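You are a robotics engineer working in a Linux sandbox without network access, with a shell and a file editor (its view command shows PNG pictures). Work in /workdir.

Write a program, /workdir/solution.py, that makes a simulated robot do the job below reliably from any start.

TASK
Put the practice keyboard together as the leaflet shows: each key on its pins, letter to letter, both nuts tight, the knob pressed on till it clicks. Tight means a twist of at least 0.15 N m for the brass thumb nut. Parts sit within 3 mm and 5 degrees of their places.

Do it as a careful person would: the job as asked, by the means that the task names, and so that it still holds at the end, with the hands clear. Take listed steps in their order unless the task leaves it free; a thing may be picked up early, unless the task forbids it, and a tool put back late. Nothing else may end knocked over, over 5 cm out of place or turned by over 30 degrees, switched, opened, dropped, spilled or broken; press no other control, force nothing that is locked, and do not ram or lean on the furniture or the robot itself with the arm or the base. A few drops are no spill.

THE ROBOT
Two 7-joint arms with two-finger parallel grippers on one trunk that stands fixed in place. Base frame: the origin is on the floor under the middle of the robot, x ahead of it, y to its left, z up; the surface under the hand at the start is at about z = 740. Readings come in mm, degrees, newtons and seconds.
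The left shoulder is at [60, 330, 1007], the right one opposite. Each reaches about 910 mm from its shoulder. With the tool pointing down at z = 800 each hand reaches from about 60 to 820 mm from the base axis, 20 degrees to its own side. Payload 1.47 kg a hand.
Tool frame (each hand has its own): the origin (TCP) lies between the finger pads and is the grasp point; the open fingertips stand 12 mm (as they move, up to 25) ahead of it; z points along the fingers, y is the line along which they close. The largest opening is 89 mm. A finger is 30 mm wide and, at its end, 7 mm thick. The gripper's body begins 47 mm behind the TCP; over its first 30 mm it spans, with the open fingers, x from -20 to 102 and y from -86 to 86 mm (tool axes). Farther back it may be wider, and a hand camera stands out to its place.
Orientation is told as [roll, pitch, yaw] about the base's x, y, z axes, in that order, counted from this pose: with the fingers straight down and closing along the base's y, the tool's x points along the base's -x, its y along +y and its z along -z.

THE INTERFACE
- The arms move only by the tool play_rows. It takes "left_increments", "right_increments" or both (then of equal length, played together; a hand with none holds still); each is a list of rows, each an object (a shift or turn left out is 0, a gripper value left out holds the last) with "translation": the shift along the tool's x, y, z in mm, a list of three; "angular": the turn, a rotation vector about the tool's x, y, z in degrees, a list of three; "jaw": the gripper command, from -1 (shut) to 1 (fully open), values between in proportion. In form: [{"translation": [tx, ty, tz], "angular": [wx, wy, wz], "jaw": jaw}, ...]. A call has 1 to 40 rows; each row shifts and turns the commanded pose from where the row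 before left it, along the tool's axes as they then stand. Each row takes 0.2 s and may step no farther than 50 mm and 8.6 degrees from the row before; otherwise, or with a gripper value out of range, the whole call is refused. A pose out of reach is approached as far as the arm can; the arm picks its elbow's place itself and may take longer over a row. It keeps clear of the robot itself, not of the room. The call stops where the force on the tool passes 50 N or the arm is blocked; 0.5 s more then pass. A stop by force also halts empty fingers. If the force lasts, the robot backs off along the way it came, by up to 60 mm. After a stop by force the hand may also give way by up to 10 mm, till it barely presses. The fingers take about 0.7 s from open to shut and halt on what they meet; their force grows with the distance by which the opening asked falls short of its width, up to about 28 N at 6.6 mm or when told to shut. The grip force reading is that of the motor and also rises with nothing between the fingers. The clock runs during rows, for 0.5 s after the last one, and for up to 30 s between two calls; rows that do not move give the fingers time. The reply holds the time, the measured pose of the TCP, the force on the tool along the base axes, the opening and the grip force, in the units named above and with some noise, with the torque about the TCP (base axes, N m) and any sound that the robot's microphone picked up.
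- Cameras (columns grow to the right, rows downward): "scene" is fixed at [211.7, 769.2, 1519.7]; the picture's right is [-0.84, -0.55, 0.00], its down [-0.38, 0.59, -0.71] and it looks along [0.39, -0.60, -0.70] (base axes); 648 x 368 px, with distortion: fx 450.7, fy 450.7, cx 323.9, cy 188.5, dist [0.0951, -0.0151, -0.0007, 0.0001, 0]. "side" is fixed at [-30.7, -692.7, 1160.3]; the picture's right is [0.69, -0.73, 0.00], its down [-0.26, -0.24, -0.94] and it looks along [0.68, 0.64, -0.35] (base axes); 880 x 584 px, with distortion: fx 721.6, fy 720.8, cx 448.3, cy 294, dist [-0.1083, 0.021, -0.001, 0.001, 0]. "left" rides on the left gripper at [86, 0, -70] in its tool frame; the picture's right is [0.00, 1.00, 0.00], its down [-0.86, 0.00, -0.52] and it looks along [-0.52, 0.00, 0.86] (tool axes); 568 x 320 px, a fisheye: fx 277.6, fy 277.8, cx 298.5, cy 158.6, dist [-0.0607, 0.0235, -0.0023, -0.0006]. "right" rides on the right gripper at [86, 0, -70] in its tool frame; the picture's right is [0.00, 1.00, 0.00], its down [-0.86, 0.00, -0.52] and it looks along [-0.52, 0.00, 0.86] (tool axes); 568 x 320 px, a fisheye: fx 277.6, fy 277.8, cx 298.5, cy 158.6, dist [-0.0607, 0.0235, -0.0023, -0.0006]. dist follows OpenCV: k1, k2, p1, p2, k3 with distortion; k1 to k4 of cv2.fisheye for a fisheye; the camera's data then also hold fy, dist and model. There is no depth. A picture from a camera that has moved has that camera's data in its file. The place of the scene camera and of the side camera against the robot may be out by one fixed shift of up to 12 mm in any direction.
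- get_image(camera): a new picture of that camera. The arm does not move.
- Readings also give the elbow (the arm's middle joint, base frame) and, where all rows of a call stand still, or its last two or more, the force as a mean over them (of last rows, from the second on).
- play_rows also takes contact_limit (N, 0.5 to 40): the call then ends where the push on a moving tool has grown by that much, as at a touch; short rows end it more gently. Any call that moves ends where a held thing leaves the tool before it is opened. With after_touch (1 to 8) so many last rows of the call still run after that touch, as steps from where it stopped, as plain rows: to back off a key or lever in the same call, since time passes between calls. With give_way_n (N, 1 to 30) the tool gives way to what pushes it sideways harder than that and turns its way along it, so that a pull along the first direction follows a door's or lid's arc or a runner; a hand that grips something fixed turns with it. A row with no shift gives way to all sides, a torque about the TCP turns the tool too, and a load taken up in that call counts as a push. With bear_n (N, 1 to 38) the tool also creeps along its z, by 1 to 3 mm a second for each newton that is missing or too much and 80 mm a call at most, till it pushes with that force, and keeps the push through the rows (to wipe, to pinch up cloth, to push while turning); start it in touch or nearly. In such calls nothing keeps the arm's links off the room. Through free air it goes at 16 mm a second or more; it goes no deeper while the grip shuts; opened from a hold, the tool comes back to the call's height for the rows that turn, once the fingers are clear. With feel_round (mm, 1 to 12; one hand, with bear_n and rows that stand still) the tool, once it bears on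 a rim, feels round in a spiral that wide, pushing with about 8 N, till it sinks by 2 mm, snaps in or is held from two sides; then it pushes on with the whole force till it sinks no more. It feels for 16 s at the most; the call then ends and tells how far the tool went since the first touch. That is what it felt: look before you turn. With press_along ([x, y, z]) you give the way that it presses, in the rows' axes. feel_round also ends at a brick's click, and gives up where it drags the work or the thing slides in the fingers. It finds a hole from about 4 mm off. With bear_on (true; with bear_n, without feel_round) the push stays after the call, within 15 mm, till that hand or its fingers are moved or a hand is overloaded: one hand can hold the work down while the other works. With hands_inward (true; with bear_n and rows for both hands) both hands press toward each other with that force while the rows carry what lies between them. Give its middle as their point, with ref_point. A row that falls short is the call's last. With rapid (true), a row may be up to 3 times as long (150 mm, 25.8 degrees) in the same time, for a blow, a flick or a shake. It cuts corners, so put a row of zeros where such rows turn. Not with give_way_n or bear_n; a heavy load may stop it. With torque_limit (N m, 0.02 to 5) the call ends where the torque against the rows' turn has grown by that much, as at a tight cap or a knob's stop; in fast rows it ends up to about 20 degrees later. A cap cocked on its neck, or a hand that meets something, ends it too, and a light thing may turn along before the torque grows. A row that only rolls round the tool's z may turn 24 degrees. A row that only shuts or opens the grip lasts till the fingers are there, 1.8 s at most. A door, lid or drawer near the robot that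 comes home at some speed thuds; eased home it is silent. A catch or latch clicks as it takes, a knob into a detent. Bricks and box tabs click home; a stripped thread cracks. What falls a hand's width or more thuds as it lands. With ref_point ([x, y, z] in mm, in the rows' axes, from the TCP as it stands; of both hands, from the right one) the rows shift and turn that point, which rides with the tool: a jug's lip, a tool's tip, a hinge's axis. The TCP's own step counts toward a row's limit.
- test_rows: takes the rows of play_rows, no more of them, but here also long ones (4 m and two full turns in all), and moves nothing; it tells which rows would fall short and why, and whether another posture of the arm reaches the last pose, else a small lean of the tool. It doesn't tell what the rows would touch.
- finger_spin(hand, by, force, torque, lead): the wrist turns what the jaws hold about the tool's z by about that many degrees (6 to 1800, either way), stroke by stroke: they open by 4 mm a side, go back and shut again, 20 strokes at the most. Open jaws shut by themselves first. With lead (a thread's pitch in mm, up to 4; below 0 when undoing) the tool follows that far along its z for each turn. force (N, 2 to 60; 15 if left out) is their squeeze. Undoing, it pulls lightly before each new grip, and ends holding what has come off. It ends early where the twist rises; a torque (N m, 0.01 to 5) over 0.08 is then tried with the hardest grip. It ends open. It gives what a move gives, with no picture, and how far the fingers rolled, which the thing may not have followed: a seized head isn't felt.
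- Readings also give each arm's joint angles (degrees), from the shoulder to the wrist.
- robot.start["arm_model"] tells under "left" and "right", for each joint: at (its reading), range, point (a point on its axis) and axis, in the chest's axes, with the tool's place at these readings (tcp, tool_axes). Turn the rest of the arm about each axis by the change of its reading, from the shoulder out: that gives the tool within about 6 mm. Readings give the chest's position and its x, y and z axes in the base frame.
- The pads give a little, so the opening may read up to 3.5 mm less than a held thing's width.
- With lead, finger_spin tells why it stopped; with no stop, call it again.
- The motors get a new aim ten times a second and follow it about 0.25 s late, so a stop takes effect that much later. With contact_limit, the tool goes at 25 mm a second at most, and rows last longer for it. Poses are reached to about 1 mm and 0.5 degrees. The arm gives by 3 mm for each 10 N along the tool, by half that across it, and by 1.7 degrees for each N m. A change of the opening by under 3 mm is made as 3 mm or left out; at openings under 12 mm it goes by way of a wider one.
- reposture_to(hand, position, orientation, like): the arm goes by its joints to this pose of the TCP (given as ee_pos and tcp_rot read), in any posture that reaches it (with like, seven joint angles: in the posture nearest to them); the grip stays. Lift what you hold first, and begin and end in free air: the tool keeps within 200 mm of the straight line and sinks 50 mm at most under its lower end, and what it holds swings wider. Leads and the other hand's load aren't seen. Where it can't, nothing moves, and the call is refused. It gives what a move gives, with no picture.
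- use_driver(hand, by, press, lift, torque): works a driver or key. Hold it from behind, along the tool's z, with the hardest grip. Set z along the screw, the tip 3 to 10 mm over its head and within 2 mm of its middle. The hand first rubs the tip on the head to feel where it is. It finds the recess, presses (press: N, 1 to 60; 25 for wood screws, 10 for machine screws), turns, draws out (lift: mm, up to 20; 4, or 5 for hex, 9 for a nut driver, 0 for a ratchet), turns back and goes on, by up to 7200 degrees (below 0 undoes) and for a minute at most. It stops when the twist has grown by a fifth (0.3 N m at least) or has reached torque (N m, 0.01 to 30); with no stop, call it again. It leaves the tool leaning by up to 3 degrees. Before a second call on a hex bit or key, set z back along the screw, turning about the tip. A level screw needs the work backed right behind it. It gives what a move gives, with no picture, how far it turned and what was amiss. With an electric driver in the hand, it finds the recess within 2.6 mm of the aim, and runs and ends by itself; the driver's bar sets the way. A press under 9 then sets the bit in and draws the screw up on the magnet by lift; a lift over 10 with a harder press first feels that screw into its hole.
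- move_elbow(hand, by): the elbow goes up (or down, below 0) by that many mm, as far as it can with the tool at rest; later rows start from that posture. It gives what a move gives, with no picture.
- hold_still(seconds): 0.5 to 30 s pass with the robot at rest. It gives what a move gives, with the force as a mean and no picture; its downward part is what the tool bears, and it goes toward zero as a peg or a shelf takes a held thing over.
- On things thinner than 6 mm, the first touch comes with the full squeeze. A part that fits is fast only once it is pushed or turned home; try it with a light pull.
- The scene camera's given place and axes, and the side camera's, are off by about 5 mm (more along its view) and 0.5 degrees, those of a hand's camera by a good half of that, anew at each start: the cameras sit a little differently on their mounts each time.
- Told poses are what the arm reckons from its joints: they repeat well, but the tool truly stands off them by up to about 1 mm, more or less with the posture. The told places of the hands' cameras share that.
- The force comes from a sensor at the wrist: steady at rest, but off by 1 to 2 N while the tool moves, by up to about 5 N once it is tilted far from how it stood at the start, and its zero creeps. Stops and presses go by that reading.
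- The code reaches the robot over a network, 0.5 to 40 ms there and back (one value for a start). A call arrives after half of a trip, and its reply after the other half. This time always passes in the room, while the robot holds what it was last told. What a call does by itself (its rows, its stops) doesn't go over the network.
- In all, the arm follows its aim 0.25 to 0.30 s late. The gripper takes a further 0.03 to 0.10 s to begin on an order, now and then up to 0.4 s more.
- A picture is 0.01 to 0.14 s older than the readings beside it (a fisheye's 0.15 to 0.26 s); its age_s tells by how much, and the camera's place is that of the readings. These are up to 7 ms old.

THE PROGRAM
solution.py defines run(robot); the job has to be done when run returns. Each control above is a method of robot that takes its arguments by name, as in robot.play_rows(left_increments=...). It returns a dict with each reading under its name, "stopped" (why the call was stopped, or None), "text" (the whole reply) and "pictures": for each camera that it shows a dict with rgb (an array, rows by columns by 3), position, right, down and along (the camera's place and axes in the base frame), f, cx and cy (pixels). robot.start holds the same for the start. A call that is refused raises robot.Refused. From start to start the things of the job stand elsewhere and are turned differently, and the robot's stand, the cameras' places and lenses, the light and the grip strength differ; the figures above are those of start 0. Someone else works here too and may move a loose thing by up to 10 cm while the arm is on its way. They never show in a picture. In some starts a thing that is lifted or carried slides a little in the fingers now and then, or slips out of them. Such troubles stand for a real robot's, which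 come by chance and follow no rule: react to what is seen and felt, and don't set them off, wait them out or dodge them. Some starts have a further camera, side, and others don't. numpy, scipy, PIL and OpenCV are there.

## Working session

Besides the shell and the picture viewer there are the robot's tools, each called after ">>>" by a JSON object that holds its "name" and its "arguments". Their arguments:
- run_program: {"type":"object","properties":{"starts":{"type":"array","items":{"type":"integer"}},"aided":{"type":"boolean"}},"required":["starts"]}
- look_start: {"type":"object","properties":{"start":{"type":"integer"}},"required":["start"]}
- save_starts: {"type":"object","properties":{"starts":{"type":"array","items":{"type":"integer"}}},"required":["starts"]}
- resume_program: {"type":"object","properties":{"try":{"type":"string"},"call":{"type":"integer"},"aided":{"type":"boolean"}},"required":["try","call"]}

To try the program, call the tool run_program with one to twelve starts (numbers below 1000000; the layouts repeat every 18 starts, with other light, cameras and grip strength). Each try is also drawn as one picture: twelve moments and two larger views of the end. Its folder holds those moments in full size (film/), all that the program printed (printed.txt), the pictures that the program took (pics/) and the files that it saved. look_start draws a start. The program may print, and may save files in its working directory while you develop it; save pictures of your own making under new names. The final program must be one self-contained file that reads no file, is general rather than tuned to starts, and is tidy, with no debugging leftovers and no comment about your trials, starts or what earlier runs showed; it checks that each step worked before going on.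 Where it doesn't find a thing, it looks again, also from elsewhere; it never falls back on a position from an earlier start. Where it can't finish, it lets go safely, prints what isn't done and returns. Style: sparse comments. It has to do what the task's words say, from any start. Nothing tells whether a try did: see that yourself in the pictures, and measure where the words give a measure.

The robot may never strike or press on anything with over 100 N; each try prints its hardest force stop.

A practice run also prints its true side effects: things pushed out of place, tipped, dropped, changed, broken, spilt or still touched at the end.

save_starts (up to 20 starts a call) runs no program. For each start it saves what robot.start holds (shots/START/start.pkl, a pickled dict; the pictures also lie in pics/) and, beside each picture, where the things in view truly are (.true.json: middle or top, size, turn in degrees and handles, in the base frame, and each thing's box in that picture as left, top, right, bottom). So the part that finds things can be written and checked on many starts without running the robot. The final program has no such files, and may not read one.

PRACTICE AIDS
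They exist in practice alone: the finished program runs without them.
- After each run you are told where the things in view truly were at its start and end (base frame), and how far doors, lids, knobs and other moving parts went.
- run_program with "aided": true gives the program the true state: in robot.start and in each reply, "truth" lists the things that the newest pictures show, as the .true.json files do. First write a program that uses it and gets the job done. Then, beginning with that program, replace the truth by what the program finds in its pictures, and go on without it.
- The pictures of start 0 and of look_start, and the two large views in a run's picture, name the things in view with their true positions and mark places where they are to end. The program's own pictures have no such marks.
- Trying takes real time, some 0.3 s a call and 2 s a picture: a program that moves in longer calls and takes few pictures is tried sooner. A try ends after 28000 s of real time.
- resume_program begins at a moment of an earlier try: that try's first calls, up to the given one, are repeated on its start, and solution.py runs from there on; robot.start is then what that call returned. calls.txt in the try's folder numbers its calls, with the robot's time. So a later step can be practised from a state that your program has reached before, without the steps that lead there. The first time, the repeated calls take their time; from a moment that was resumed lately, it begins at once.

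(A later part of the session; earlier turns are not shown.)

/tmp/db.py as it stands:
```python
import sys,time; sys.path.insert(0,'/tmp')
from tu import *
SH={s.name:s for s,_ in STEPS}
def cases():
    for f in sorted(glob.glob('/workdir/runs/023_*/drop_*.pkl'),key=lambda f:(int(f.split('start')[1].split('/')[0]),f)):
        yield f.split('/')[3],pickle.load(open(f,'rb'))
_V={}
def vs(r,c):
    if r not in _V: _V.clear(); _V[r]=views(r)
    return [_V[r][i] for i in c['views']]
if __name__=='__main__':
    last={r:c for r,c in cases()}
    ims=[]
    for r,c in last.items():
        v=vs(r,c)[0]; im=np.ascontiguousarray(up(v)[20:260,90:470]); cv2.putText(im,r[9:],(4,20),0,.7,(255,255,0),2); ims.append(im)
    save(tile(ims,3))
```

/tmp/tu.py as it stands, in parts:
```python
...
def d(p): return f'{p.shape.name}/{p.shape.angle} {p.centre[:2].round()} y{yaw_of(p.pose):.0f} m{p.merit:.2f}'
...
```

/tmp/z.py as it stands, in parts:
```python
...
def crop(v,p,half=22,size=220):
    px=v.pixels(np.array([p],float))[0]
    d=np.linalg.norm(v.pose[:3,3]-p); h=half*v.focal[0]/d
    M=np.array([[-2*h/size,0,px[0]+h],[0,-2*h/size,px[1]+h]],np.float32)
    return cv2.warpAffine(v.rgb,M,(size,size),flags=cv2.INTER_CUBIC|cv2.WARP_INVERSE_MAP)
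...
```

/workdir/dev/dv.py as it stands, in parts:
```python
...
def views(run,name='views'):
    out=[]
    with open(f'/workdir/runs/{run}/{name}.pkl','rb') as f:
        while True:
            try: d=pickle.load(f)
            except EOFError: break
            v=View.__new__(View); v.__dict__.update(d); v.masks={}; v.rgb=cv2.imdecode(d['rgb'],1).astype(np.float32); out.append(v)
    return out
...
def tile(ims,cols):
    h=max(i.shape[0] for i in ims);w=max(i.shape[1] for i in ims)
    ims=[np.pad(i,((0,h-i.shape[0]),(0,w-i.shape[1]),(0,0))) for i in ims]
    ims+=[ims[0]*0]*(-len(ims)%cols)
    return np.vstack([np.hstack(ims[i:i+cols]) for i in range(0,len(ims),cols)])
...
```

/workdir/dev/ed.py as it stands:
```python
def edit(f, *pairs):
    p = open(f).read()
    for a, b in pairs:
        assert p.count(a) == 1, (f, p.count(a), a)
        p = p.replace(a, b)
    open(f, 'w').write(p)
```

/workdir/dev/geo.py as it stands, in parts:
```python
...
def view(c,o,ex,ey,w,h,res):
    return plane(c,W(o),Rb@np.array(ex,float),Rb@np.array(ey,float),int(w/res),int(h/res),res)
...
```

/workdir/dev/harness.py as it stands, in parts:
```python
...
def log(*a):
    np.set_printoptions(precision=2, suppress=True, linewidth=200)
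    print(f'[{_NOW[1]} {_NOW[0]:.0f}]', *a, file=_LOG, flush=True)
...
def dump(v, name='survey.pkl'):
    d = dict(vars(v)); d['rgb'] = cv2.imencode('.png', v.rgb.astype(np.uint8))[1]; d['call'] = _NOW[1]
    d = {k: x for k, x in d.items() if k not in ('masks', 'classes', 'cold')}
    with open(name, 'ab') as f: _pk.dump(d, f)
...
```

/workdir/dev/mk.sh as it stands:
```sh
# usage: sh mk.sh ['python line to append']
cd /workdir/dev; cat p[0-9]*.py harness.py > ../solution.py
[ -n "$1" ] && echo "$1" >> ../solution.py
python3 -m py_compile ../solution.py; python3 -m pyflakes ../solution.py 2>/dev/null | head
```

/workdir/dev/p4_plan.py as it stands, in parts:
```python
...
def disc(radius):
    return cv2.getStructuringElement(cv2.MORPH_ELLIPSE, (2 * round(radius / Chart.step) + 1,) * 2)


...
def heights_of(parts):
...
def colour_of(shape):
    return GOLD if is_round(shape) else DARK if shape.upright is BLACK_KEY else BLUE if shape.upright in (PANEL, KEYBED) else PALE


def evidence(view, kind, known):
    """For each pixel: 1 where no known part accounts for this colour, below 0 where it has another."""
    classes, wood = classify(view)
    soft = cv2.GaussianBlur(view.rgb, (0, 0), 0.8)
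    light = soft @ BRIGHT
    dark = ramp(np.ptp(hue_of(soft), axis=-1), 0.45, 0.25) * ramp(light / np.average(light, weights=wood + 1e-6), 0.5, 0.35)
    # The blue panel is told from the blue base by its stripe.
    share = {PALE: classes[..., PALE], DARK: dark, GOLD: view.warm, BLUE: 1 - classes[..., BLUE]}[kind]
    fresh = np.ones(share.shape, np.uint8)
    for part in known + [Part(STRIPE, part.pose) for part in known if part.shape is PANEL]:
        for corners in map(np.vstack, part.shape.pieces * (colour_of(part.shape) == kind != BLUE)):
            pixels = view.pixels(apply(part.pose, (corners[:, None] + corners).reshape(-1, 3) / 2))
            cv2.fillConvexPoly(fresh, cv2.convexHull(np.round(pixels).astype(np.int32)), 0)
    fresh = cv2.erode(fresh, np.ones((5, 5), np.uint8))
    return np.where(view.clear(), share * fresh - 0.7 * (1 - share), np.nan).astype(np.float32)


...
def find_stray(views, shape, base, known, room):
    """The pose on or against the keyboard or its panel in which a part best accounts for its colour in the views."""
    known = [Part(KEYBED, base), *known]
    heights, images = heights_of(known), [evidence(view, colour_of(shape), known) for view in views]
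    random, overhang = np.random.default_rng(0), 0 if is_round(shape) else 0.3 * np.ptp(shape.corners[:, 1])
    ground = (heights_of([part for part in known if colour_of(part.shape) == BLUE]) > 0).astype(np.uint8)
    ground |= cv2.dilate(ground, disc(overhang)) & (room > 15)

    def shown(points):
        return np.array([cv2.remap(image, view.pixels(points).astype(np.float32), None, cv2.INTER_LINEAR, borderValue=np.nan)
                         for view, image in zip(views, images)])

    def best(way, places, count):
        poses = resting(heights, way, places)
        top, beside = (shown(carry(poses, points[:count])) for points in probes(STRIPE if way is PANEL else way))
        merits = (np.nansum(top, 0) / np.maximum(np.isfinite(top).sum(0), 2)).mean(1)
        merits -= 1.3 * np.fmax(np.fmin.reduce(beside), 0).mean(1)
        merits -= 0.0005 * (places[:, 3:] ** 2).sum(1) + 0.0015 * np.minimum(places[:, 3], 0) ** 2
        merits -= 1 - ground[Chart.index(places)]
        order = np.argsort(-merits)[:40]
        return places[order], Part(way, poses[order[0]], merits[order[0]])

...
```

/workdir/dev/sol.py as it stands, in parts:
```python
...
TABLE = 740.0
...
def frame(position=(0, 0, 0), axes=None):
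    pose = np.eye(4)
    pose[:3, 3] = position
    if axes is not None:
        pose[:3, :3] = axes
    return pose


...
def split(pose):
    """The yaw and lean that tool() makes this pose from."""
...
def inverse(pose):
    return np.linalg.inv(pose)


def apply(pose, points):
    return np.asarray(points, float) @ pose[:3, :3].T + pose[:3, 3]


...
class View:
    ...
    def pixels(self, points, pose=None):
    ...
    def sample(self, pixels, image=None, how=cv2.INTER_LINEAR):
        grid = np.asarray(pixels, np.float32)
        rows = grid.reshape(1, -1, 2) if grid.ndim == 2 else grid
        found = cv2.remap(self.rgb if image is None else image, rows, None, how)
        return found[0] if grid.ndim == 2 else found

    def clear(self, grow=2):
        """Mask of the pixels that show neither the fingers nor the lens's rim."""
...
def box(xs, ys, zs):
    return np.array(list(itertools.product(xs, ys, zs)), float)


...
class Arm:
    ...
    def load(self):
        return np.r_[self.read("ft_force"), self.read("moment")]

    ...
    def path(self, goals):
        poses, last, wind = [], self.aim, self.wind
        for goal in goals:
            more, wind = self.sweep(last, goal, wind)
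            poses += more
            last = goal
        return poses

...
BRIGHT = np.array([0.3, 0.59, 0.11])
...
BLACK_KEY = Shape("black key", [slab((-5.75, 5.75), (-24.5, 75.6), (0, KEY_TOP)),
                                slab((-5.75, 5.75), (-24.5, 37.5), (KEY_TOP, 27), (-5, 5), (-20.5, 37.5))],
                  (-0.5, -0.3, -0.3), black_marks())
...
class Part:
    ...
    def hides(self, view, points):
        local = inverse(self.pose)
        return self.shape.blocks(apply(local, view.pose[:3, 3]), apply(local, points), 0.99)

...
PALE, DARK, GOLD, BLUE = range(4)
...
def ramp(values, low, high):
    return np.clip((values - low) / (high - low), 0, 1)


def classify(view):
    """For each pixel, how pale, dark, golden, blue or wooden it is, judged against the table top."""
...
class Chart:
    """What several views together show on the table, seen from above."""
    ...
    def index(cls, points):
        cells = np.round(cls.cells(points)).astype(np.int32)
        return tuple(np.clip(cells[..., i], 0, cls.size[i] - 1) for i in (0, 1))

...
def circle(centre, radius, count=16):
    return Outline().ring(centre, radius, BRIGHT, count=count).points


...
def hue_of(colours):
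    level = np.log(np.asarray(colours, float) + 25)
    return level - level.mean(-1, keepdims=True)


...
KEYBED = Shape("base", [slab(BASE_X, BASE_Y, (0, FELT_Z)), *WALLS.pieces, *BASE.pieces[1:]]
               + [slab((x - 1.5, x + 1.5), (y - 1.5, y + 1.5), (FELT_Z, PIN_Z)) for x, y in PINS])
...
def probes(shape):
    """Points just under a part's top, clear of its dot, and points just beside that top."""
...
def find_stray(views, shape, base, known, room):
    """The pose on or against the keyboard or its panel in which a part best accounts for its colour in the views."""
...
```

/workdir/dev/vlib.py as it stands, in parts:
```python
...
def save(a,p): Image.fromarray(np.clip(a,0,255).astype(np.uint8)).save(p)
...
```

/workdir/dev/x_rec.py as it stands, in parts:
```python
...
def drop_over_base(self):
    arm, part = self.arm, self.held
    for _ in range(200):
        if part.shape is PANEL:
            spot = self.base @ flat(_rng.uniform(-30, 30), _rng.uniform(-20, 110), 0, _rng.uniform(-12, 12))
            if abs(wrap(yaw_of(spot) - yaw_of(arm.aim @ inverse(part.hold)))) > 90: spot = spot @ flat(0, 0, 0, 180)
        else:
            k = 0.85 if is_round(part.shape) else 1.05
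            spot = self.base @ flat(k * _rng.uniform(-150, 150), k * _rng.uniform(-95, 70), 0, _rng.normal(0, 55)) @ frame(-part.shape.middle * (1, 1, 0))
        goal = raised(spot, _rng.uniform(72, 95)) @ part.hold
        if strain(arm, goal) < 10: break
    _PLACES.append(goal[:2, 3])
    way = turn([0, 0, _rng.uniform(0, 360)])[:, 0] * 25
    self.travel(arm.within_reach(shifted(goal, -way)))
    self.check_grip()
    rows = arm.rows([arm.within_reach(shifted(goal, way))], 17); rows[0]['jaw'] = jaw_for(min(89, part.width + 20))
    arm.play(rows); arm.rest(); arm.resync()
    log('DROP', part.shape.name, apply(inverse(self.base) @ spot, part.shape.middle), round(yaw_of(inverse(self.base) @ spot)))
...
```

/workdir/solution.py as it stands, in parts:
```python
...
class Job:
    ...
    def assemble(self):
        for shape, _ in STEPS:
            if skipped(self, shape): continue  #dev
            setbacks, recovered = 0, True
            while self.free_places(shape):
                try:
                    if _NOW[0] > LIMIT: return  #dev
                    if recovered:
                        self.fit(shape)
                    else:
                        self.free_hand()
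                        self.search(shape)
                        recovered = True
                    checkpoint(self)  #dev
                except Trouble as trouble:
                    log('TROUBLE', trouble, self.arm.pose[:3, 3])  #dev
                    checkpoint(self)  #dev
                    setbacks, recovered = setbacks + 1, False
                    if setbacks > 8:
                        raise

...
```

View /tmp/a.png

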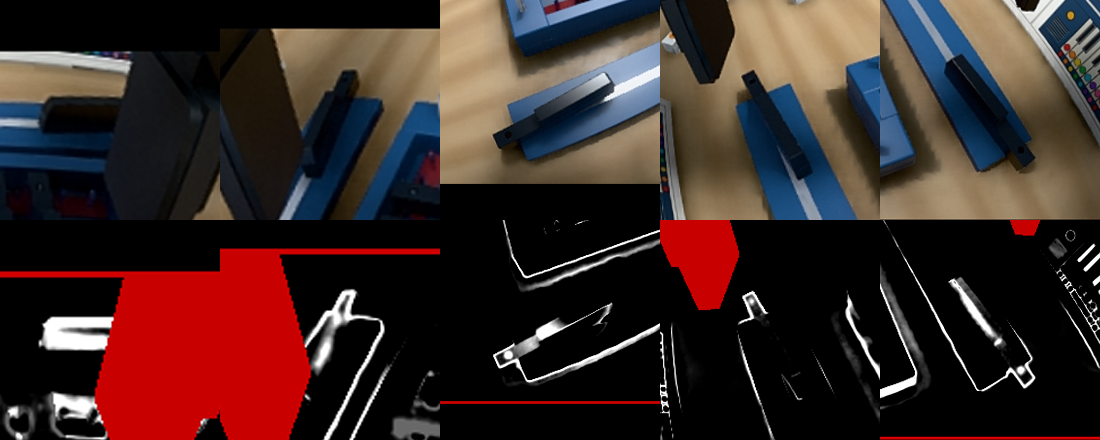

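```bash
cd /workdir/dev; cat > /tmp/dk.py <<'E'
import sys; sys.path.insert(0,'/tmp')
from db import *
import sol
sol.log=lambda *a:None
def states(r):
    return sorted((int(re.findall(r'state_(\d+)',f)[0]),f) for f in glob.glob(f'/workdir/runs/{r}/state_*.pkl'))
D={}
for run in sorted(glob.glob('/workdir/runs/02[134]_*')):
    r=run.split('/')[-1]; V=views(r); S=states(r); P=[];N=[];B=[]
    for c,f in S:
        s=pickle.load(gzip.open(f)); F=[Part(SH[p['shape']],p['pose']) for p in s['parts'][1]]
        if not 2<=len(F)<=5: continue
        v=[v for v in V if v.call<=c][-1]
        cl,wood=classify(v); soft=cv2.GaussianBlur(v.rgb,(0,0),.8); W=np.average(soft.reshape(-1,3),weights=wood.ravel()+1e-6,axis=0)
        def get(pts):
            px=v.pixels(pts); ok=v.sample(px,v.clear(),cv2.INTER_NEAREST)>0
            return np.c_[v.sample(px,soft)[ok],np.tile(W,(ok.sum(),1))]
        P.append(get(np.vstack([apply(p.pose,probes(BLACK_KEY)[0][:100]) for p in F])))
        g=apply(s['base'],box(np.arange(-175,175,4),np.arange(-115,115,4),(10,)))
        for p in F:
            for o in circle((0,0,0),3,4): g=g[~p.hides(v,g+o)]
        N.append(get(g))
    if P: D[r]=np.vstack(P),np.vstack(N)
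pickle.dump(D,open('/tmp/dk.pkl','wb'))
E
python3 /tmp/dk.py; cat > /tmp/dk2.py <<'E'
import pickle,numpy as np
np.set_printoptions(precision=2,suppress=True,linewidth=200)
D=pickle.load(open('/tmp/dk.pkl','rb'))
for r,(P,N) in D.items():
    s=lambda X:np.log((X[:,2]+25)/(X[:,0]+25)); v=lambda X:X[:,:3].max(1)/X[:,3:].mean(1)
    dk=N[(v(N)<.45)&(s(N)>0)]
    print(r[2:],'wood',P[:,3:].mean(0).round(),'key',np.median(P[:,:3],0).round(),'s',np.percentile(s(P),(10,50,90)),'v',np.percentile(v(P),(50,90)),'| blue',np.median(s(N)[s(N)>.3]).round(2),'dark',round(len(dk)/len(N),2),np.percentile(s(dk),(25,50)) if len(dk) else 0)
E
python3 /tmp/dk2.py
```

```text
1_start100 wood [153. 131.  96.] key [16. 26. 33.] s [0.24 0.33 0.38] v [0.26 0.3 ] | blue 0.93 dark 0.14 [0.5  0.82]
1_start101 wood [171. 146. 113.] key [21. 25. 29.] s [0.09 0.16 0.22] v [0.2 0.3] | blue 0.85 dark 0.14 [0.47 0.77]
1_start102 wood [162. 144. 111.] key [13. 22. 28.] s [0.26 0.33 0.39] v [0.2  0.24] | blue 0.99 dark 0.15 [0.53 0.82]
1_start103 wood [166. 144. 108.] key [15. 18. 21.] s [0.07 0.14 0.2 ] v [0.14 0.22] | blue 0.87 dark 0.15 [0.47 0.78]
1_start104 wood [151. 132. 102.] key [12. 18. 25.] s [0.22 0.3  0.36] v [0.2  0.26] | blue 0.96 dark 0.13 [0.53 0.82]
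1_start105 wood [166. 144. 107.] key [21. 26. 27.] s [0.08 0.14 0.21] v [0.2  0.29] | blue 0.88 dark 0.12 [0.49 0.8 ]
1_start106 wood [169. 152. 118.] key [ 7. 18. 22.] s [0.29 0.39 0.47] v [0.15 0.23] | blue 1.11 dark 0.16 [0.56 0.84]
1_start107 wood [169. 136.  99.] key [12. 17. 25.] s [0.13 0.28 0.39] v [0.19 0.26] | blue 0.91 dark 0.15 [0.54 0.83]
1_start108 wood [156. 132.  93.] key [ 6.  9. 12.] s [0.07 0.2  0.31] v [0.1  0.18] | blue 0.97 dark 0.19 [0.45 0.71]
1_start109 wood [170. 146. 107.] key [ 9. 16. 20.] s [0.19 0.29 0.36] v [0.15 0.21] | blue 1.0 dark 0.18 [0.53 0.84]
1_start110 wood [172. 146. 109.] key [13. 17. 20.] s [0.08 0.18 0.24] v [0.14 0.21] | blue 0.87 dark 0.18 [0.46 0.76]
1_start111 wood [157. 130.  98.] key [11. 16. 23.] s [0.14 0.25 0.35] v [0.17 0.23] | blue 0.86 dark 0.15 [0.5 0.8]
4_start0 wood [156. 138. 104.] key [12. 16. 18.] s [0.07 0.16 0.24] v [0.14 0.29] | blue 0.95 dark 0.15 [0.47 0.66]
4_start1 wood [166. 141. 108.] key [11. 20. 30.] s [0.11 0.39 0.47] v [0.21 0.63] | blue 1.02 dark 0.17 [0.58 0.88]
4_start2 wood [185. 152. 114.] key [14. 19. 27.] s [0.14 0.27 0.37] v [0.18 0.24] | blue 0.96 dark 0.18 [0.5  0.79]
4_start3 wood [175. 149. 112.] key [18. 24. 30.] s [0.06 0.24 0.33] v [0.21 0.38] | blue 0.94 dark 0.15 [0.55 0.84]
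4_start4 wood [174. 144. 102.] key [13. 16. 16.] s [-0.03  0.07  0.24] v [0.12 0.2 ] | blue 0.88 dark 0.18 [0.19 0.6 ]
4_start5 wood [167. 143. 111.] key [17. 20. 23.] s [0.07 0.13 0.21] v [0.17 0.24] | blue 0.9 dark 0.12 [0.52 0.87]
```

```bash
cd /workdir/dev; cat > /tmp/e.py <<'E'
from ed import edit
edit('p4_plan.py',
('''def evidence(view, kind, known):
    """For each pixel: 1 where no known part accounts for this colour, below 0 where it has another."""
    classes, wood = classify(view)
    soft = cv2.GaussianBlur(view.rgb, (0, 0), 0.8)
    light = soft @ BRIGHT
    dark = ramp(np.ptp(hue_of(soft), axis=-1), 0.45, 0.25) * ramp(light / np.average(light, weights=wood + 1e-6), 0.5, 0.35)
''','''def evidence(view, kind, known, room):
    """For each pixel: 1 where nothing known accounts for this colour, below 0 where it has another."""
    classes, wood = classify(view)
    soft = cv2.GaussianBlur(view.rgb, (0, 0), 0.8)
    light, tint = soft @ BRIGHT, hue_of(soft) @ (-1, 0, 1)
    tint -= np.median(tint[classes[..., BLUE] >= classes[..., BLUE].max()]) - 0.72
    dark = ramp(np.abs(tint), 0.32, 0.16) * ramp(light / np.average(light, weights=wood + 1e-6), 0.5, 0.35)
'''),
('''    fresh = cv2.erode(fresh, np.ones((5, 5), np.uint8))
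''','''    beyond = np.round(view.pixels(np.insert(Chart.corner + Chart.step * np.argwhere(room < 6), 2, TABLE, 1))).astype(int)[:, ::-1]
    fresh[tuple(beyond.clip(0, np.subtract(fresh.shape, 1)).T)] = 0
    fresh = cv2.erode(fresh, np.ones((5, 5), np.uint8))
'''),
('evidence(view, colour_of(shape), known) for','evidence(view, colour_of(shape), known, room) for'),
('''    ground = (heights_of([part for part in known if colour_of(part.shape) == BLUE]) > 0).astype(np.uint8)
    ground |= cv2.dilate(ground, disc(overhang)) & (room > 15)
''','''    away = cv2.dilate(heights_of([part for part in known if colour_of(part.shape) == BLUE]), disc(overhang)) == 0
'''),
('1 - ground[Chart.index(places)]','away[Chart.index(places)]'))
E
PYTHONPATH=. python3 /tmp/e.py; python3 /tmp/st5.py x; (OMP_NUM_THREADS=1 python3 /tmp/st5.py 0 > /tmp/o0 &  sleep 2; OMP_NUM_THREADS=1 python3 /tmp/st5.py 1 > /tmp/o1; wait); sort -n /tmp/o0 /tmp/o1 | paste - - 
```

```text
Traceback (most recent call last):
  File "/tmp/st5.py", line 14, in <module>
    t=time.time(); p=find_stray([V[k] for k in ks],BLACK_KEY,s['base'],K,s['room']); print(d(p),p.centre,time.time()-t)
                     ~~~~~~~~~~^^^^^^^^^^^^^^^^^^^^^^^^^^^^^^^^^^^^^^^^^^^^^^^^^^^^
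  File "/workdir/dev/sol.py", line 1305, in find_stray
    rough = np.vstack([best(shape, scattered(yaw, lift), 16)[0] for yaw in (180, 180, 180, 40, 10) for lift in (0, 14)])
                                   ~~~~~~~~~^^^^^^^^^^^
  File "/workdir/dev/sol.py", line 1302, in scattered
    places[:, :2] += Chart.step * random.choice(np.argwhere(ground), len(places))
                                                            ^^^^^^
NameError: name 'ground' is not defined. Did you mean: 'round'?
Traceback (most recent call last):
  File "/tmp/st5.py", line 21, in <module>
    p=find_stray(V,SH[c['name']],c['base'],K,room); t=time.time()-t
  File "/workdir/dev/sol.py", line 1305, in find_stray
    rough = np.vstack([best(shape, scattered(yaw, lift), 16)[0] for yaw in (180, 180, 180, 40, 10) for lift in (0, 14)])
                                   ~~~~~~~~~^^^^^^^^^^^
  File "/workdir/dev/sol.py", line 1302, in scattered
    places[:, :2] += Chart.step * random.choice(np.argwhere(ground), len(places))
                                                            ^^^^^^
NameError: name 'ground' is not defined. Did you mean: 'round'?
Traceback (most recent call last):
  File "/tmp/st5.py", line 21, in <module>
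    p=find_stray(V,SH[c['name']],c['base'],K,room); t=time.time()-t
  File "/workdir/dev/sol.py", line 1305, in find_stray
    rough = np.vstack([best(shape, scattered(yaw, lift), 16)[0] for yaw in (180, 180, 180, 40, 10) for lift in (0, 14)])
                                   ~~~~~~~~~^^^^^^^^^^^
  File "/workdir/dev/sol.py", line 1302, in scattered
    places[:, :2] += Chart.step * random.choice(np.argwhere(ground), len(places))
                                                            ^^^^^^
NameError: name 'ground' is not defined. Did you mean: 'round'?
```

```bash
cd /workdir/dev; sed -i 's/np.argwhere(ground), len/np.argwhere(~away), len/' p4_plan.py; python3 /tmp/st5.py x; (OMP_NUM_THREADS=1 python3 /tmp/st5.py 0 > /tmp/o0 &  sleep 2; OMP_NUM_THREADS=1 python3 /tmp/st5.py 1 > /tmp/o1; wait); sort -n /tmp/o0 /tmp/o1 | paste - - 
```

```text
strays 0:0.25 90:-0.05 180:0.15 -90:-0.03 [138.1 149.4  28.1]
black key/0 [722. -51.] y-166 m0.25 [722.2 -50.8 768.1] 6.901632785797119
strays 0:-0.01 90:-0.27 180:-0.11 -90:-0.27 [139.6 153.5  23.3]
black key/0 [726. -52.] y-169 m-0.01 [726.3 -52.3 763.3] 7.272695302963257
0 B -90 0.83 neg -0.00 [ 12. 238.] | 24	1 high C 0 0.29 neg -0.00 [  2. 238.] | 1
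2 knob 0 0.48 neg -0.13 [145. 187.] | None	3 A 180 0.99 neg -0.03 [-46. -32.] | 2
4 B -90 0.87 neg -0.01 [-42. -34.] | 8	5 knob 0 0.52 neg -0.32 [-70. -34.] | None
6 high C 0 0.90 neg 0.23 [-187.  207.] | 3	7 nut 180 0.99 neg 0.09 [-19. -56.] | 3
8 top panel 0 0.95 neg 0.95 [25. 79.] | 4	9 G 0 0.51 neg -0.00 [-13. 237.] | 2
10 A 180 0.95 neg -0.00 [ 15. 239.] | 1	11 knob 180 -0.11 neg -0.35 [-162.  152.] | None
12 black key 90 0.73 neg -0.13 [29. 58.] | 9	13 A 0 0.84 neg -0.00 [ 50. 226.] | 2
14 nut 90 0.18 neg 0.16 [151. 147.] | 359	15 A 180 0.58 neg 0.01 [-162.  203.] | 3
16 B 0 0.89 neg -0.00 [-156.  190.] | 2	17 knob 0 0.96 neg 0.05 [-13. -59.] | None
18 B 90 0.34 neg -0.06 [-51. -42.] | 21	19 high C 0 0.97 neg -0.03 [  4. 217.] | 1
20 knob 0 0.97 neg 0.65 [158. 139.] | None	21 black key 0 0.58 neg -0.08 [44. 58.] | 6
22 low C 0 0.98 neg -0.00 [-13. 226.] | 2	23 black key 0 -0.22 neg -0.09 [187. 184.] | 80
24 nut 180 0.99 neg 0.24 [-152.  -86.] | 0	25 nut 90 -0.23 neg -0.27 [149. -60.] | 94
26 knob 0 0.99 neg 0.03 [-12. -58.] | None	27 nut 180 0.37 neg -0.18 [18. 74.] | 2
28 top panel 0 0.92 neg 0.92 [24. 68.] | 2	29 nut 180 0.81 neg 0.26 [19. 94.] | 3
30 knob 0 0.72 neg 0.21 [89. 92.] | None	31 A 180 0.95 neg -0.00 [-101.  244.] | 14
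32 B 0 0.73 neg 0.19 [-150.   53.] | 13	33 knob 0 0.99 neg 0.00 [ -9. -54.] | None
34 top panel 0 0.99 neg 0.99 [ 9. 30.] | 2	35 nut 180 0.99 neg 0.06 [83. 89.] | 1
36 knob 0 0.50 neg 0.09 [77. 89.] | None	
```

```bash
cd /workdir/dev; cat > /tmp/ev.py <<'E'
import sys; sys.path.insert(0,'/tmp')
from db import *
import sol
sol.log=lambda *a:None
def state(r,n=0):
    S=sorted((int(re.findall(r'state_(\d+)',f)[0]),f) for f in glob.glob(f'/workdir/runs/{r}/state_*.pkl'))
    return pickle.load(gzip.open([f for c,f in S if c>=n][0]))
r='024_start1'; s=state(r,177); V=views(r)
K=[Part(KEYBED,s['base'])]+[Part(SH[p['shape']],p['pose']) for l in s['parts'][:2] for p in l]
ims=[]
def show(V,c,K,room):
  for v in V:
    ims.append(crop(v,c,70,190)); soft=cv2.GaussianBlur(v.rgb,(0,0),.8); cl,w=classify(v); t=hue_of(soft)@(-1,0,1)
    col=v.sample(v.pixels(c[None]),soft)[0]; print(col.round(),(hue_of(col)@(-1,0,1)).round(2),np.median(t[cl[...,BLUE]>=1]).round(2),np.median(soft[cl[...,BLUE]>=1],0).round())
  for v in V:
    e=evidence(v,DARK,K,room); rgb=v.rgb; v.rgb=np.dstack([np.nan_to_num((e+.7)/1.7*255,nan=a) for a in (200,0,0)]); ims.append(crop(v,c,70,190)); v.rgb=rgb
show([V[k] for k in (37,39,41,42,43)],np.array([726,-52,776.]),K,s['room'])
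r,c=list(cases())[23]; K=[Part(KEYBED,c['base'])]+[Part(SH[k],c['base']@frame(p)) for k,p in c['fitted']]+[Part(SH[k],p) for k,p in c['loose']]
V=vs(r,c); show((V+V)[:5],apply(c['base'],(140,-118,25)),K,state(r)['room'])
save(tile(ims,5))
E
python3 /tmp/ev.py
```

```text
[21. 21. 21.] -0.01 1.0 [ 28.  73. 115.]
[10. 18. 27.] 0.38 0.93 [ 33.  81. 127.]
[41. 48. 54.] 0.18 0.73 [33. 60. 90.]
[12. 21. 32.] 0.44 0.83 [26. 63. 99.]
[ 7. 15. 24.] 0.43 0.78 [ 38.  81. 121.]
[177. 184. 150.] -0.14 1.12 [ 21.  67. 111.]
[187. 195. 161.] -0.13 1.08 [ 27.  78. 127.]
[0. 0. 0.] 0.0 0.98 [ 27.  72. 115.]
[160. 161. 125.] -0.21 0.93 [ 38.  84. 129.]
[177. 184. 150.] -0.14 1.12 [ 21.  67. 111.]
```

View /tmp/a.png

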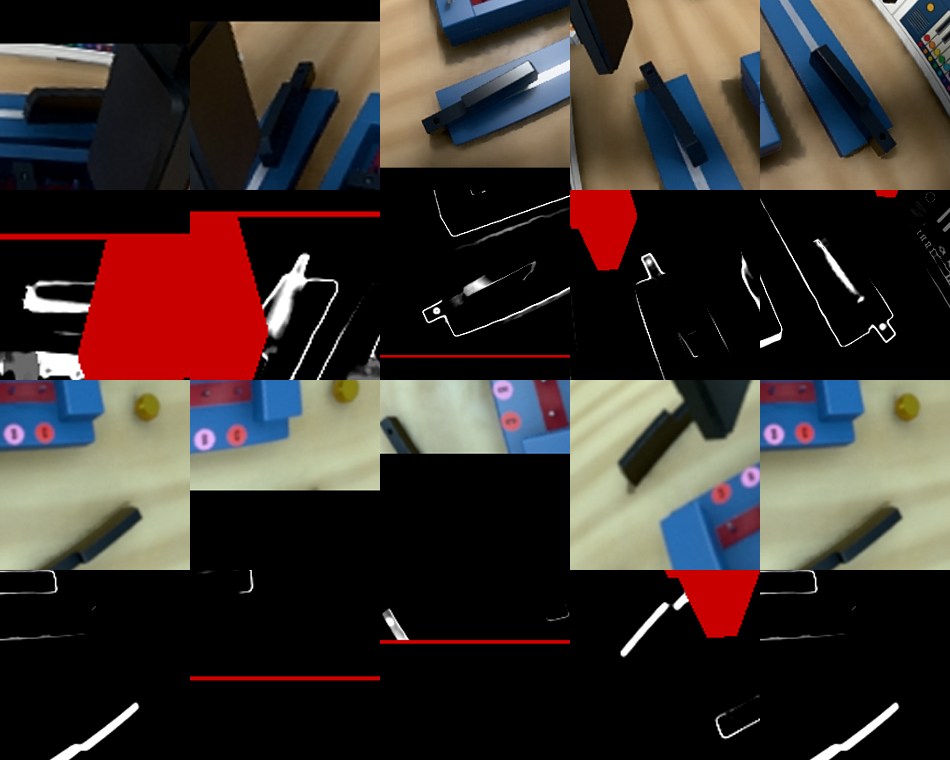

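```bash
cd /workdir/dev; cat > /tmp/e.py <<'E'
from ed import edit
edit('p4_plan.py',
('''    light, tint = soft @ BRIGHT, hue_of(soft) @ (-1, 0, 1)
    tint -= np.median(tint[classes[..., BLUE] >= classes[..., BLUE].max()]) - 0.72
    dark = ramp(np.abs(tint), 0.32, 0.16) * ramp(light / np.average(light, weights=wood + 1e-6), 0.5, 0.35)
''','''    light, tint = soft.max(-1), hue_of(soft) @ (-1, 0, 1)
    dark = ramp(np.abs(tint - 0.18), 0.44, 0.3) * ramp(light / np.average(light, weights=wood + 1e-6), 0.5, 0.33)
'''))
E
PYTHONPATH=. python3 /tmp/e.py; cat > /tmp/st6.py <<'E'
import sys; sys.path.insert(0,'/tmp')
from db import *
import sol
sol.log=lambda *a:None
def state(r,n=0):
    S=sorted((int(re.findall(r'state_(\d+)',f)[0]),f) for f in glob.glob(f'/workdir/runs/{r}/state_*.pkl'))
    return pickle.load(gzip.open([f for c,f in S if c<=n][-1] if n else S[0][1]))
for r in ('024_start0','024_start1','024_start4'):
    V=views(r); L=[l for l in open(f'/workdir/runs/{r}/log.txt') if 'strays' in l]; last=None
    for l in L[:4]:
        n=int(l[1:].split()[0]); s=state(r,n)
        if len(s['parts'][1])>=5: continue
        K=[Part(SH[p['shape']],p['pose']) for q in s['parts'][:2] for p in q]
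        W=[v for v in V if v.call<=n]
        if last and n-last[0]<13: W=last[1][::2]+[v for v in W if v.call>last[0]]
        else: W=W[-4:]
        last=n,W
        p=find_stray(W,BLACK_KEY,s['base'],K,s['room']); neg=find_stray(W,BLACK_KEY,s['base'],K+[p],s['room'])
        print(r,l.strip(),'->',d(p),apply(inverse(s['base']),p.centre).round(),'neg',round(neg.merit,2),apply(inverse(s['base']),neg.centre).round(),flush=True)
for n,(r,c) in enumerate(cases()):
    if n in (12,21,0,3,6,9,15,18,28,31,34):
        K=[Part(SH[k],c['base']@frame(p)) for k,p in c['fitted']]+[Part(SH[k],p) for k,p in c['loose']]
        p=find_stray(vs(r,c),BLACK_KEY,c['base'],K,state(r)['room']); print(n,c['name'],d(p),apply(inverse(c['base']),p.centre).round(),flush=True)
E
python3 /tmp/st6.py
```

```text
024_start0 [153 229] strays 0:0.86 90:0.79 180:0.73 -90:0.82 [-52.67   1.84  49.45] -> black key/-90 [629. 100.] y-91 m0.90 [-62.   5.  36.] neg -0.07 [-49.  -6.  62.]
024_start0 [162 255] strays 0:0.69 90:0.61 180:0.65 -90:0.58 [-63.67   3.09  33.15] -> black key/0 [628. 102.] y-93 m0.92 [-64.   4.  35.] neg 0.16 [-11.  64.  38.]
024_start1 [213 330] strays 0:0.21 90:0.03 180:0.23 -90:0.05 [ 87.54 113.13  47.03] -> black key/0 [727. -52.] y-171 m0.79 [139. 154.  25.] neg -0.12 [62. 39. 58.]
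024_start1 [222 353] strays 0:-0.11 90:-0.24 180:-0.12 -90:-0.23 [115.91 118.99  48.5 ] -> black key/0 [727. -51.] y-172 m0.75 [139. 155.  24.] neg -0.17 [82. 32. 62.]
024_start1 [288 463] strays 0:0.33 90:0.33 180:0.44 -90:0.36 [104.07 116.14  50.72] -> black key/180 [694.  -9.] y52 m0.60 [ 96. 120.  45.] neg 0.07 [170. 152.  22.]
024_start1 [297 485] strays 0:0.11 90:-0.05 180:0.12 -90:-0.01 [101.61 118.64  44.88] -> black key/0 [727. -51.] y-172 m0.91 [137. 154.  23.] neg 0.02 [64. 38. 60.]
024_start4 [145 205] strays 0:0.87 90:0.66 180:0.76 -90:0.54 [120.73 -26.97  52.64] -> black key/0 [549. -31.] y-121 m0.86 [119. -25.  54.] neg 0.79 [88.  1. 37.]
024_start4 [155 229] strays 0:0.90 90:0.76 180:0.73 -90:0.67 [121.59 -27.45  51.84] -> black key/0 [547. -34.] y-116 m0.91 [122. -27.  51.] neg 0.81 [94.  1. 31.]
024_start4 [235 372] strays 0:0.74 90:0.64 180:0.67 -90:0.60 [88.7   1.93 35.4 ] -> black key/0 [575.  -0.] y-95 m0.75 [88.  1. 36.] neg 0.48 [81. -3. 65.]
024_start4 [244 398] strays 0:0.68 90:0.64 180:0.54 -90:0.57 [92.54  1.89 32.44] -> black key/90 [576. -10.] y-91 m0.70 [98.  2. 25.] neg 0.45 [87. -2. 63.]
0 B black key/0 [771. -33.] y-170 m-0.07 [ 70. 147.  12.]
3 A black key/0 [616.  25.] y-152 m-0.13 [62. 42. 56.]
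6 high C black key/0 [567. 215.] y-103 m-0.20 [-76.  -9.  52.]
9 G black key/0 [612.  27.] y-147 m-0.11 [60. 38. 61.]
12 black key black key/90 [519.  25.] y-33 m0.81 [ 64. -55.  28.]
15 A black key/0 [583.  48.] y-91 m-0.10 [40.  9. 61.]
18 B black key/0 [667.  22.] y-160 m-0.16 [67. 43. 56.]
21 black key black key/180 [ 612. -131.] y82 m0.84 [169.  39.  10.]
28 top panel black key/90 [534. 177.] y-161 m0.17 [-89. -41.  49.]
31 A black key/90 [599.  33.] y-90 m-0.12 [54. 26. 55.]
34 top panel black key/180 [636.  35.] y179 m-0.21 [54. 61. 52.]
```

```bash
cd /workdir/dev; sed -i 's/k \* _rng.uniform(-95, 70)/k * _rng.uniform(-95, 70 if is_round(part.shape) else 150)/' x_rec.py; sh mk.sh "$(cat x_rec.py)"; sed -i 's/setbacks > 8/setbacks > 5/' ../solution.py
```

```text
(no output)
```

>>> {"name": "run_program", "arguments": {"starts": [6,7,8,9,10,11]}}

```text
start 6: the program ran to its end; ended at 1260 s after 611 calls; force stops 0; side effects: none; picture: runs/025_start6/film.png
truly, at the start (base frame, mm): low c piano key middle [751.0, 290.0, 748.0], turned -75.0 degrees; black piano key middle [634.0, 404.0, 753.0], turned -17.0 degrees; note d piano key middle [653.0, -324.0, 748.0], turned 97.0 degrees; black piano key middle [448.0, -136.0, 753.0], turned 4.0 degrees; note e piano key middle [552.0, 562.0, 748.0], turned 64.0 degrees; note f piano key middle [852.0, -321.0, 748.0], turned -33.0 degrees; black piano key middle [358.0, -139.0, 753.0], turned 52.0 degrees; note g piano key middle [517.0, 341.0, 748.0], turned -81.0 degrees; black piano key middle [760.0, 518.0, 753.0], turned -83.0 degrees; note a piano key middle [394.0, 19.0, 748.0], turned -137.0 degrees; black piano key middle [517.0, -159.0, 753.0], turned 180.0 degrees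; note b piano key middle [792.0, 415.0, 748.0], turned -74.0 degrees; high c piano key middle [445.0, 475.0, 748.0], turned 97.0 degrees; top panel middle [770.0, 80.0, 746.0], turned -91.0 degrees; brass thumb nut middle [827.0, 71.0, 748.0], turned -171.0 degrees; brass thumb nut middle [682.0, -181.0, 748.0], turned 148.0 degrees
truly, at the end (base frame, mm): low c piano key middle [626.0, 149.0, 770.0], turned -91.0 degrees; black piano key middle [649.0, 139.0, 775.0], turned -90.0 degrees; note d piano key middle [625.0, 125.0, 770.0], turned -90.0 degrees; black piano key middle [649.0, 43.0, 775.0], turned -90.0 degrees; note e piano key middle [625.0, 102.0, 770.0], turned -90.0 degrees; note f piano key middle [625.0, 78.0, 770.0], turned -90.0 degrees; black piano key middle [650.0, 69.0, 775.0], turned -90.0 degrees; note g piano key middle [625.0, 55.0, 770.0], turned -90.0 degrees; black piano key middle [650.0, 111.0, 775.0], turned -91.0 degrees; note a piano key middle [625.0, 31.0, 770.0], turned -90.0 degrees; black piano key middle [649.0, 16.0, 775.0], turned -90.0 degrees; note b piano key middle [625.0, 7.0, 770.0], turned -90.0 degrees; high c piano key middle [624.0, -16.0, 770.0], turned -90.0 degrees; top panel middle [690.0, 91.0, 785.0], turned -90.0 degrees; brass thumb nut middle [690.0, 226.0, 799.0], turned -5.0 degrees; brass thumb nut middle [688.0, -46.0, 799.0], turned 154.0 degrees
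The keyboard is together.

start 7: the program ran to its end; ended at 606 s after 303 calls; force stops 0; side effects: none; picture: runs/025_start7/film.png
truly, at the start (base frame, mm): low c piano key middle [723.0, 284.0, 748.0], turned -89.0 degrees; black piano key middle [501.0, 237.0, 753.0], turned -83.0 degrees; note d piano key middle [770.0, -361.0, 748.0], turned -127.0 degrees; black piano key middle [377.0, 73.0, 753.0], turned -75.0 degrees; note e piano key middle [381.0, 428.0, 748.0], turned -120.0 degrees; note f piano key middle [698.0, -210.0, 748.0], turned -88.0 degrees; black piano key middle [482.0, -376.0, 753.0], turned -59.0 degrees; note g piano key middle [554.0, 358.0, 748.0], turned 122.0 degrees; black piano key middle [704.0, 493.0, 753.0], turned 39.0 degrees; note a piano key middle [576.0, -219.0, 748.0], turned 7.0 degrees; black piano key middle [692.0, -155.0, 753.0], turned -104.0 degrees; note b piano key middle [841.0, 350.0, 748.0], turned 84.0 degrees; high c piano key middle [703.0, 230.0, 748.0], turned -100.0 degrees; top panel middle [735.0, 30.0, 746.0], turned -88.0 degrees; brass thumb nut middle [511.0, -176.0, 748.0], turned 45.0 degrees; brass thumb nut middle [533.0, -440.0, 748.0], turned 3.0 degrees
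truly, at the end (base frame, mm): low c piano key middle [723.0, 284.0, 748.0], turned -89.0 degrees; black piano key middle [585.0, 82.0, 775.0], turned -85.0 degrees; note d piano key middle [770.0, -361.0, 748.0], turned -127.0 degrees; black piano key middle [599.0, 61.0, 775.0], turned -89.0 degrees; note e piano key middle [381.0, 428.0, 748.0], turned -120.0 degrees; note f piano key middle [698.0, -210.0, 748.0], turned -88.0 degrees; black piano key middle [482.0, -376.0, 753.0], turned -59.0 degrees; note g piano key middle [554.0, 358.0, 748.0], turned 122.0 degrees; black piano key middle [704.0, 493.0, 753.0], turned 39.0 degrees; note a piano key middle [576.0, -219.0, 748.0], turned 7.0 degrees; black piano key middle [599.0, -34.0, 775.0], turned -90.0 degrees; note b piano key middle [841.0, 350.0, 748.0], turned 84.0 degrees; high c piano key middle [703.0, 230.0, 748.0], turned -100.0 degrees; top panel middle [735.0, 30.0, 746.0], turned -88.0 degrees; brass thumb nut middle [511.0, -176.0, 748.0], turned 45.0 degrees; brass thumb nut middle [533.0, -440.0, 748.0], turned 3.0 degrees
Stopped: the black key cannot be taken where it lies
Not fitted: 3 x black key, 1 x low C, 1 x D, 1 x E, 1 x F, 1 x G, 1 x A, 1 x B, 1 x high C, 1 x top panel, 2 x nut, 1 x knob

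start 8: the program ran to its end; ended at 1714 s after 889 calls; force stops 0; side effects: none; picture: runs/025_start8/film.png
truly, at the start (base frame, mm): low c piano key middle [700.0, 353.0, 748.0], turned -91.0 degrees; black piano key middle [545.0, 282.0, 753.0], turned -93.0 degrees; note d piano key middle [433.0, -223.0, 748.0], turned -92.0 degrees; black piano key middle [879.0, -256.0, 753.0], turned -114.0 degrees; note e piano key middle [523.0, 422.0, 748.0], turned -67.0 degrees; note f piano key middle [706.0, -193.0, 748.0], turned 74.0 degrees; black piano key middle [459.0, -286.0, 753.0], turned -85.0 degrees; note g piano key middle [486.0, 340.0, 748.0], turned -83.0 degrees; black piano key middle [363.0, 201.0, 753.0], turned 147.0 degrees; note a piano key middle [504.0, -150.0, 748.0], turned -116.0 degrees; black piano key middle [609.0, -273.0, 753.0], turned -77.0 degrees; note b piano key middle [759.0, 409.0, 748.0], turned -85.0 degrees; high c piano key middle [696.0, 305.0, 748.0], turned -88.0 degrees; top panel middle [745.0, 59.0, 746.0], turned -93.0 degrees; brass thumb nut middle [403.0, 64.0, 748.0], turned -145.0 degrees; brass thumb nut middle [663.0, -338.0, 748.0], turned -179.0 degrees
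truly, at the end (base frame, mm): low c piano key middle [575.0, 148.0, 770.0], turned -90.0 degrees; black piano key middle [600.0, 110.0, 775.0], turned -90.0 degrees; note d piano key middle [576.0, 124.0, 770.0], turned -90.0 degrees; black piano key middle [600.0, 69.0, 775.0], turned -90.0 degrees; note e piano key middle [575.0, 101.0, 770.0], turned -90.0 degrees; note f piano key middle [575.0, 77.0, 770.0], turned -90.0 degrees; black piano key middle [601.0, 42.0, 775.0], turned -89.0 degrees; note g piano key middle [576.0, 54.0, 770.0], turned -90.0 degrees; black piano key middle [600.0, 139.0, 775.0], turned -90.0 degrees; note a piano key middle [576.0, 30.0, 770.0], turned -90.0 degrees; black piano key middle [601.0, 15.0, 775.0], turned -89.0 degrees; note b piano key middle [576.0, 7.0, 770.0], turned -90.0 degrees; high c piano key middle [576.0, -17.0, 770.0], turned -90.0 degrees; top panel middle [639.0, 89.0, 785.0], turned -90.0 degrees; brass thumb nut middle [640.0, -46.0, 799.0], turned -38.0 degrees; brass thumb nut middle [639.0, 226.0, 799.0], turned 0.0 degrees
The keyboard is together.

start 9: the program ran to its end; ended at 1448 s after 908 calls; force stops 0; side effects: none; picture: runs/025_start9/film.png
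truly, at the start (base frame, mm): low c piano key middle [592.0, 419.0, 748.0], turned -22.0 degrees; black piano key middle [432.0, 106.0, 753.0], turned -163.0 degrees; note d piano key middle [518.0, -222.0, 748.0], turned -85.0 degrees; black piano key middle [579.0, -153.0, 753.0], turned -109.0 degrees; note e piano key middle [493.0, 489.0, 748.0], turned -176.0 degrees; note f piano key middle [771.0, -228.0, 748.0], turned 89.0 degrees; black piano key middle [719.0, -359.0, 753.0], turned 61.0 degrees; note g piano key middle [367.0, 208.0, 748.0], turned -99.0 degrees; black piano key middle [684.0, 598.0, 753.0], turned -62.0 degrees; note a piano key middle [426.0, -158.0, 748.0], turned -77.0 degrees; black piano key middle [661.0, -254.0, 753.0], turned 2.0 degrees; note b piano key middle [749.0, 451.0, 748.0], turned -172.0 degrees; high c piano key middle [639.0, 308.0, 748.0], turned -97.0 degrees; top panel middle [715.0, 119.0, 746.0], turned -92.0 degrees; brass thumb nut middle [796.0, -297.0, 748.0], turned 98.0 degrees; brass thumb nut middle [735.0, -283.0, 748.0], turned 12.0 degrees
truly, at the end (base frame, mm): low c piano key middle [592.0, 419.0, 748.0], turned -22.0 degrees; black piano key middle [599.0, 110.0, 775.0], turned -90.0 degrees; note d piano key middle [518.0, -222.0, 748.0], turned -85.0 degrees; black piano key middle [586.0, 31.0, 773.0], turned -90.0 degrees; note e piano key middle [493.0, 489.0, 748.0], turned -176.0 degrees; note f piano key middle [771.0, -228.0, 748.0], turned 89.0 degrees; black piano key middle [719.0, -359.0, 753.0], turned 61.0 degrees; note g piano key middle [367.0, 208.0, 748.0], turned -99.0 degrees; black piano key middle [684.0, 598.0, 753.0], turned -62.0 degrees; note a piano key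 middle [426.0, -158.0, 748.0], turned -77.0 degrees; black piano key middle [580.0, -119.0, 753.0], turned -90.0 degrees; note b piano key middle [749.0, 451.0, 748.0], turned -172.0 degrees; high c piano key middle [639.0, 308.0, 748.0], turned -97.0 degrees; top panel middle [715.0, 119.0, 746.0], turned -92.0 degrees; brass thumb nut middle [796.0, -297.0, 748.0], turned 98.0 degrees; brass thumb nut middle [735.0, -283.0, 748.0], turned 12.0 degrees
Stopped: the black key did not go down
Not fitted: 4 x black key, 1 x low C, 1 x D, 1 x E, 1 x F, 1 x G, 1 x A, 1 x B, 1 x high C, 1 x top panel, 2 x nut, 1 x knob

start 10: the program ran to its end; ended at 1716 s after 857 calls; force stops 0; side effects: none; picture: runs/025_start10/film.png
truly, at the start (base frame, mm): low c piano key middle [679.0, 340.0, 748.0], turned -92.0 degrees; black piano key middle [418.0, 348.0, 753.0], turned -81.0 degrees; note d piano key middle [467.0, -178.0, 748.0], turned 49.0 degrees; black piano key middle [395.0, -292.0, 753.0], turned -73.0 degrees; note e piano key middle [533.0, 402.0, 748.0], turned -89.0 degrees; note f piano key middle [801.0, -316.0, 748.0], turned -156.0 degrees; black piano key middle [609.0, -365.0, 753.0], turned -119.0 degrees; note g piano key middle [453.0, 555.0, 748.0], turned -134.0 degrees; black piano key middle [529.0, 301.0, 753.0], turned -89.0 degrees; note a piano key middle [425.0, 215.0, 748.0], turned -16.0 degrees; black piano key middle [418.0, -21.0, 753.0], turned 16.0 degrees; note b piano key middle [656.0, 478.0, 748.0], turned -68.0 degrees; high c piano key middle [696.0, 289.0, 748.0], turned -87.0 degrees; top panel middle [737.0, 102.0, 746.0], turned -100.0 degrees; brass thumb nut middle [628.0, -117.0,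 748.0], turned -6.0 degrees; brass thumb nut middle [894.0, -157.0, 748.0], turned -14.0 degrees
truly, at the end (base frame, mm): low c piano key middle [573.0, 149.0, 770.0], turned -90.0 degrees; black piano key middle [598.0, 111.0, 775.0], turned -90.0 degrees; note d piano key middle [573.0, 125.0, 770.0], turned -89.0 degrees; black piano key middle [599.0, 69.0, 775.0], turned -89.0 degrees; note e piano key middle [573.0, 101.0, 770.0], turned -90.0 degrees; note f piano key middle [574.0, 78.0, 770.0], turned -89.0 degrees; black piano key middle [600.0, 16.0, 775.0], turned -89.0 degrees; note g piano key middle [574.0, 55.0, 770.0], turned -89.0 degrees; black piano key middle [598.0, 139.0, 775.0], turned -89.0 degrees; note a piano key middle [574.0, 31.0, 770.0], turned -90.0 degrees; black piano key middle [599.0, 43.0, 775.0], turned -89.0 degrees; note b piano key middle [574.0, 7.0, 770.0], turned -89.0 degrees; high c piano key middle [575.0, -16.0, 770.0], turned -89.0 degrees; top panel middle [638.0, 92.0, 785.0], turned -89.0 degrees; brass thumb nut middle [639.0, -45.0, 799.0], turned -21.0 degrees; brass thumb nut middle [636.0, 227.0, 799.0], turned 179.0 degrees
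The keyboard is together.

start 11: the program ran to its end; ended at 1574 s after 780 calls; force stops 0; side effects: none; picture: runs/025_start11/film.png
truly, at the start (base frame, mm): low c piano key middle [688.0, 352.0, 748.0], turned -88.0 degrees; black piano key middle [351.0, 220.0, 753.0], turned 71.0 degrees; note d piano key middle [402.0, -108.0, 748.0], turned -86.0 degrees; black piano key middle [365.0, -61.0, 753.0], turned 81.0 degrees; note e piano key middle [510.0, 551.0, 748.0], turned 108.0 degrees; note f piano key middle [732.0, -248.0, 748.0], turned -74.0 degrees; black piano key middle [464.0, -240.0, 753.0], turned -157.0 degrees; note g piano key middle [477.0, 385.0, 748.0], turned 93.0 degrees; black piano key middle [627.0, 467.0, 753.0], turned 109.0 degrees; note a piano key middle [576.0, -126.0, 748.0], turned -66.0 degrees; black piano key middle [727.0, -181.0, 753.0], turned 95.0 degrees; note b piano key middle [807.0, 502.0, 748.0], turned 156.0 degrees; high c piano key middle [678.0, 289.0, 748.0], turned -99.0 degrees; top panel middle [733.0, 76.0, 746.0], turned -95.0 degrees; brass thumb nut middle [412.0, 2.0, 748.0], turned 154.0 degrees; brass thumb nut middle [572.0, -294.0, 748.0], turned 34.0 degrees
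truly, at the end (base frame, mm): low c piano key middle [574.0, 148.0, 770.0], turned -90.0 degrees; black piano key middle [599.0, 139.0, 775.0], turned -90.0 degrees; note d piano key middle [575.0, 125.0, 770.0], turned -90.0 degrees; black piano key middle [599.0, 70.0, 775.0], turned -90.0 degrees; note e piano key middle [574.0, 101.0, 770.0], turned -90.0 degrees; note f piano key middle [574.0, 78.0, 770.0], turned -90.0 degrees; black piano key middle [600.0, 16.0, 775.0], turned -90.0 degrees; note g piano key middle [575.0, 54.0, 770.0], turned -89.0 degrees; black piano key middle [599.0, 111.0, 775.0], turned -89.0 degrees; note a piano key middle [575.0, 31.0, 770.0], turned -89.0 degrees; black piano key middle [600.0, 43.0, 775.0], turned -89.0 degrees; note b piano key middle [575.0, 8.0, 770.0], turned -90.0 degrees; high c piano key middle [575.0, -16.0, 770.0], turned -90.0 degrees; top panel middle [639.0, 90.0, 785.0], turned -90.0 degrees; brass thumb nut middle [639.0, -45.0, 799.0], turned -84.0 degrees; brass thumb nut middle [638.0, 227.0, 799.0], turned 54.0 degrees
The keyboard is together.
```

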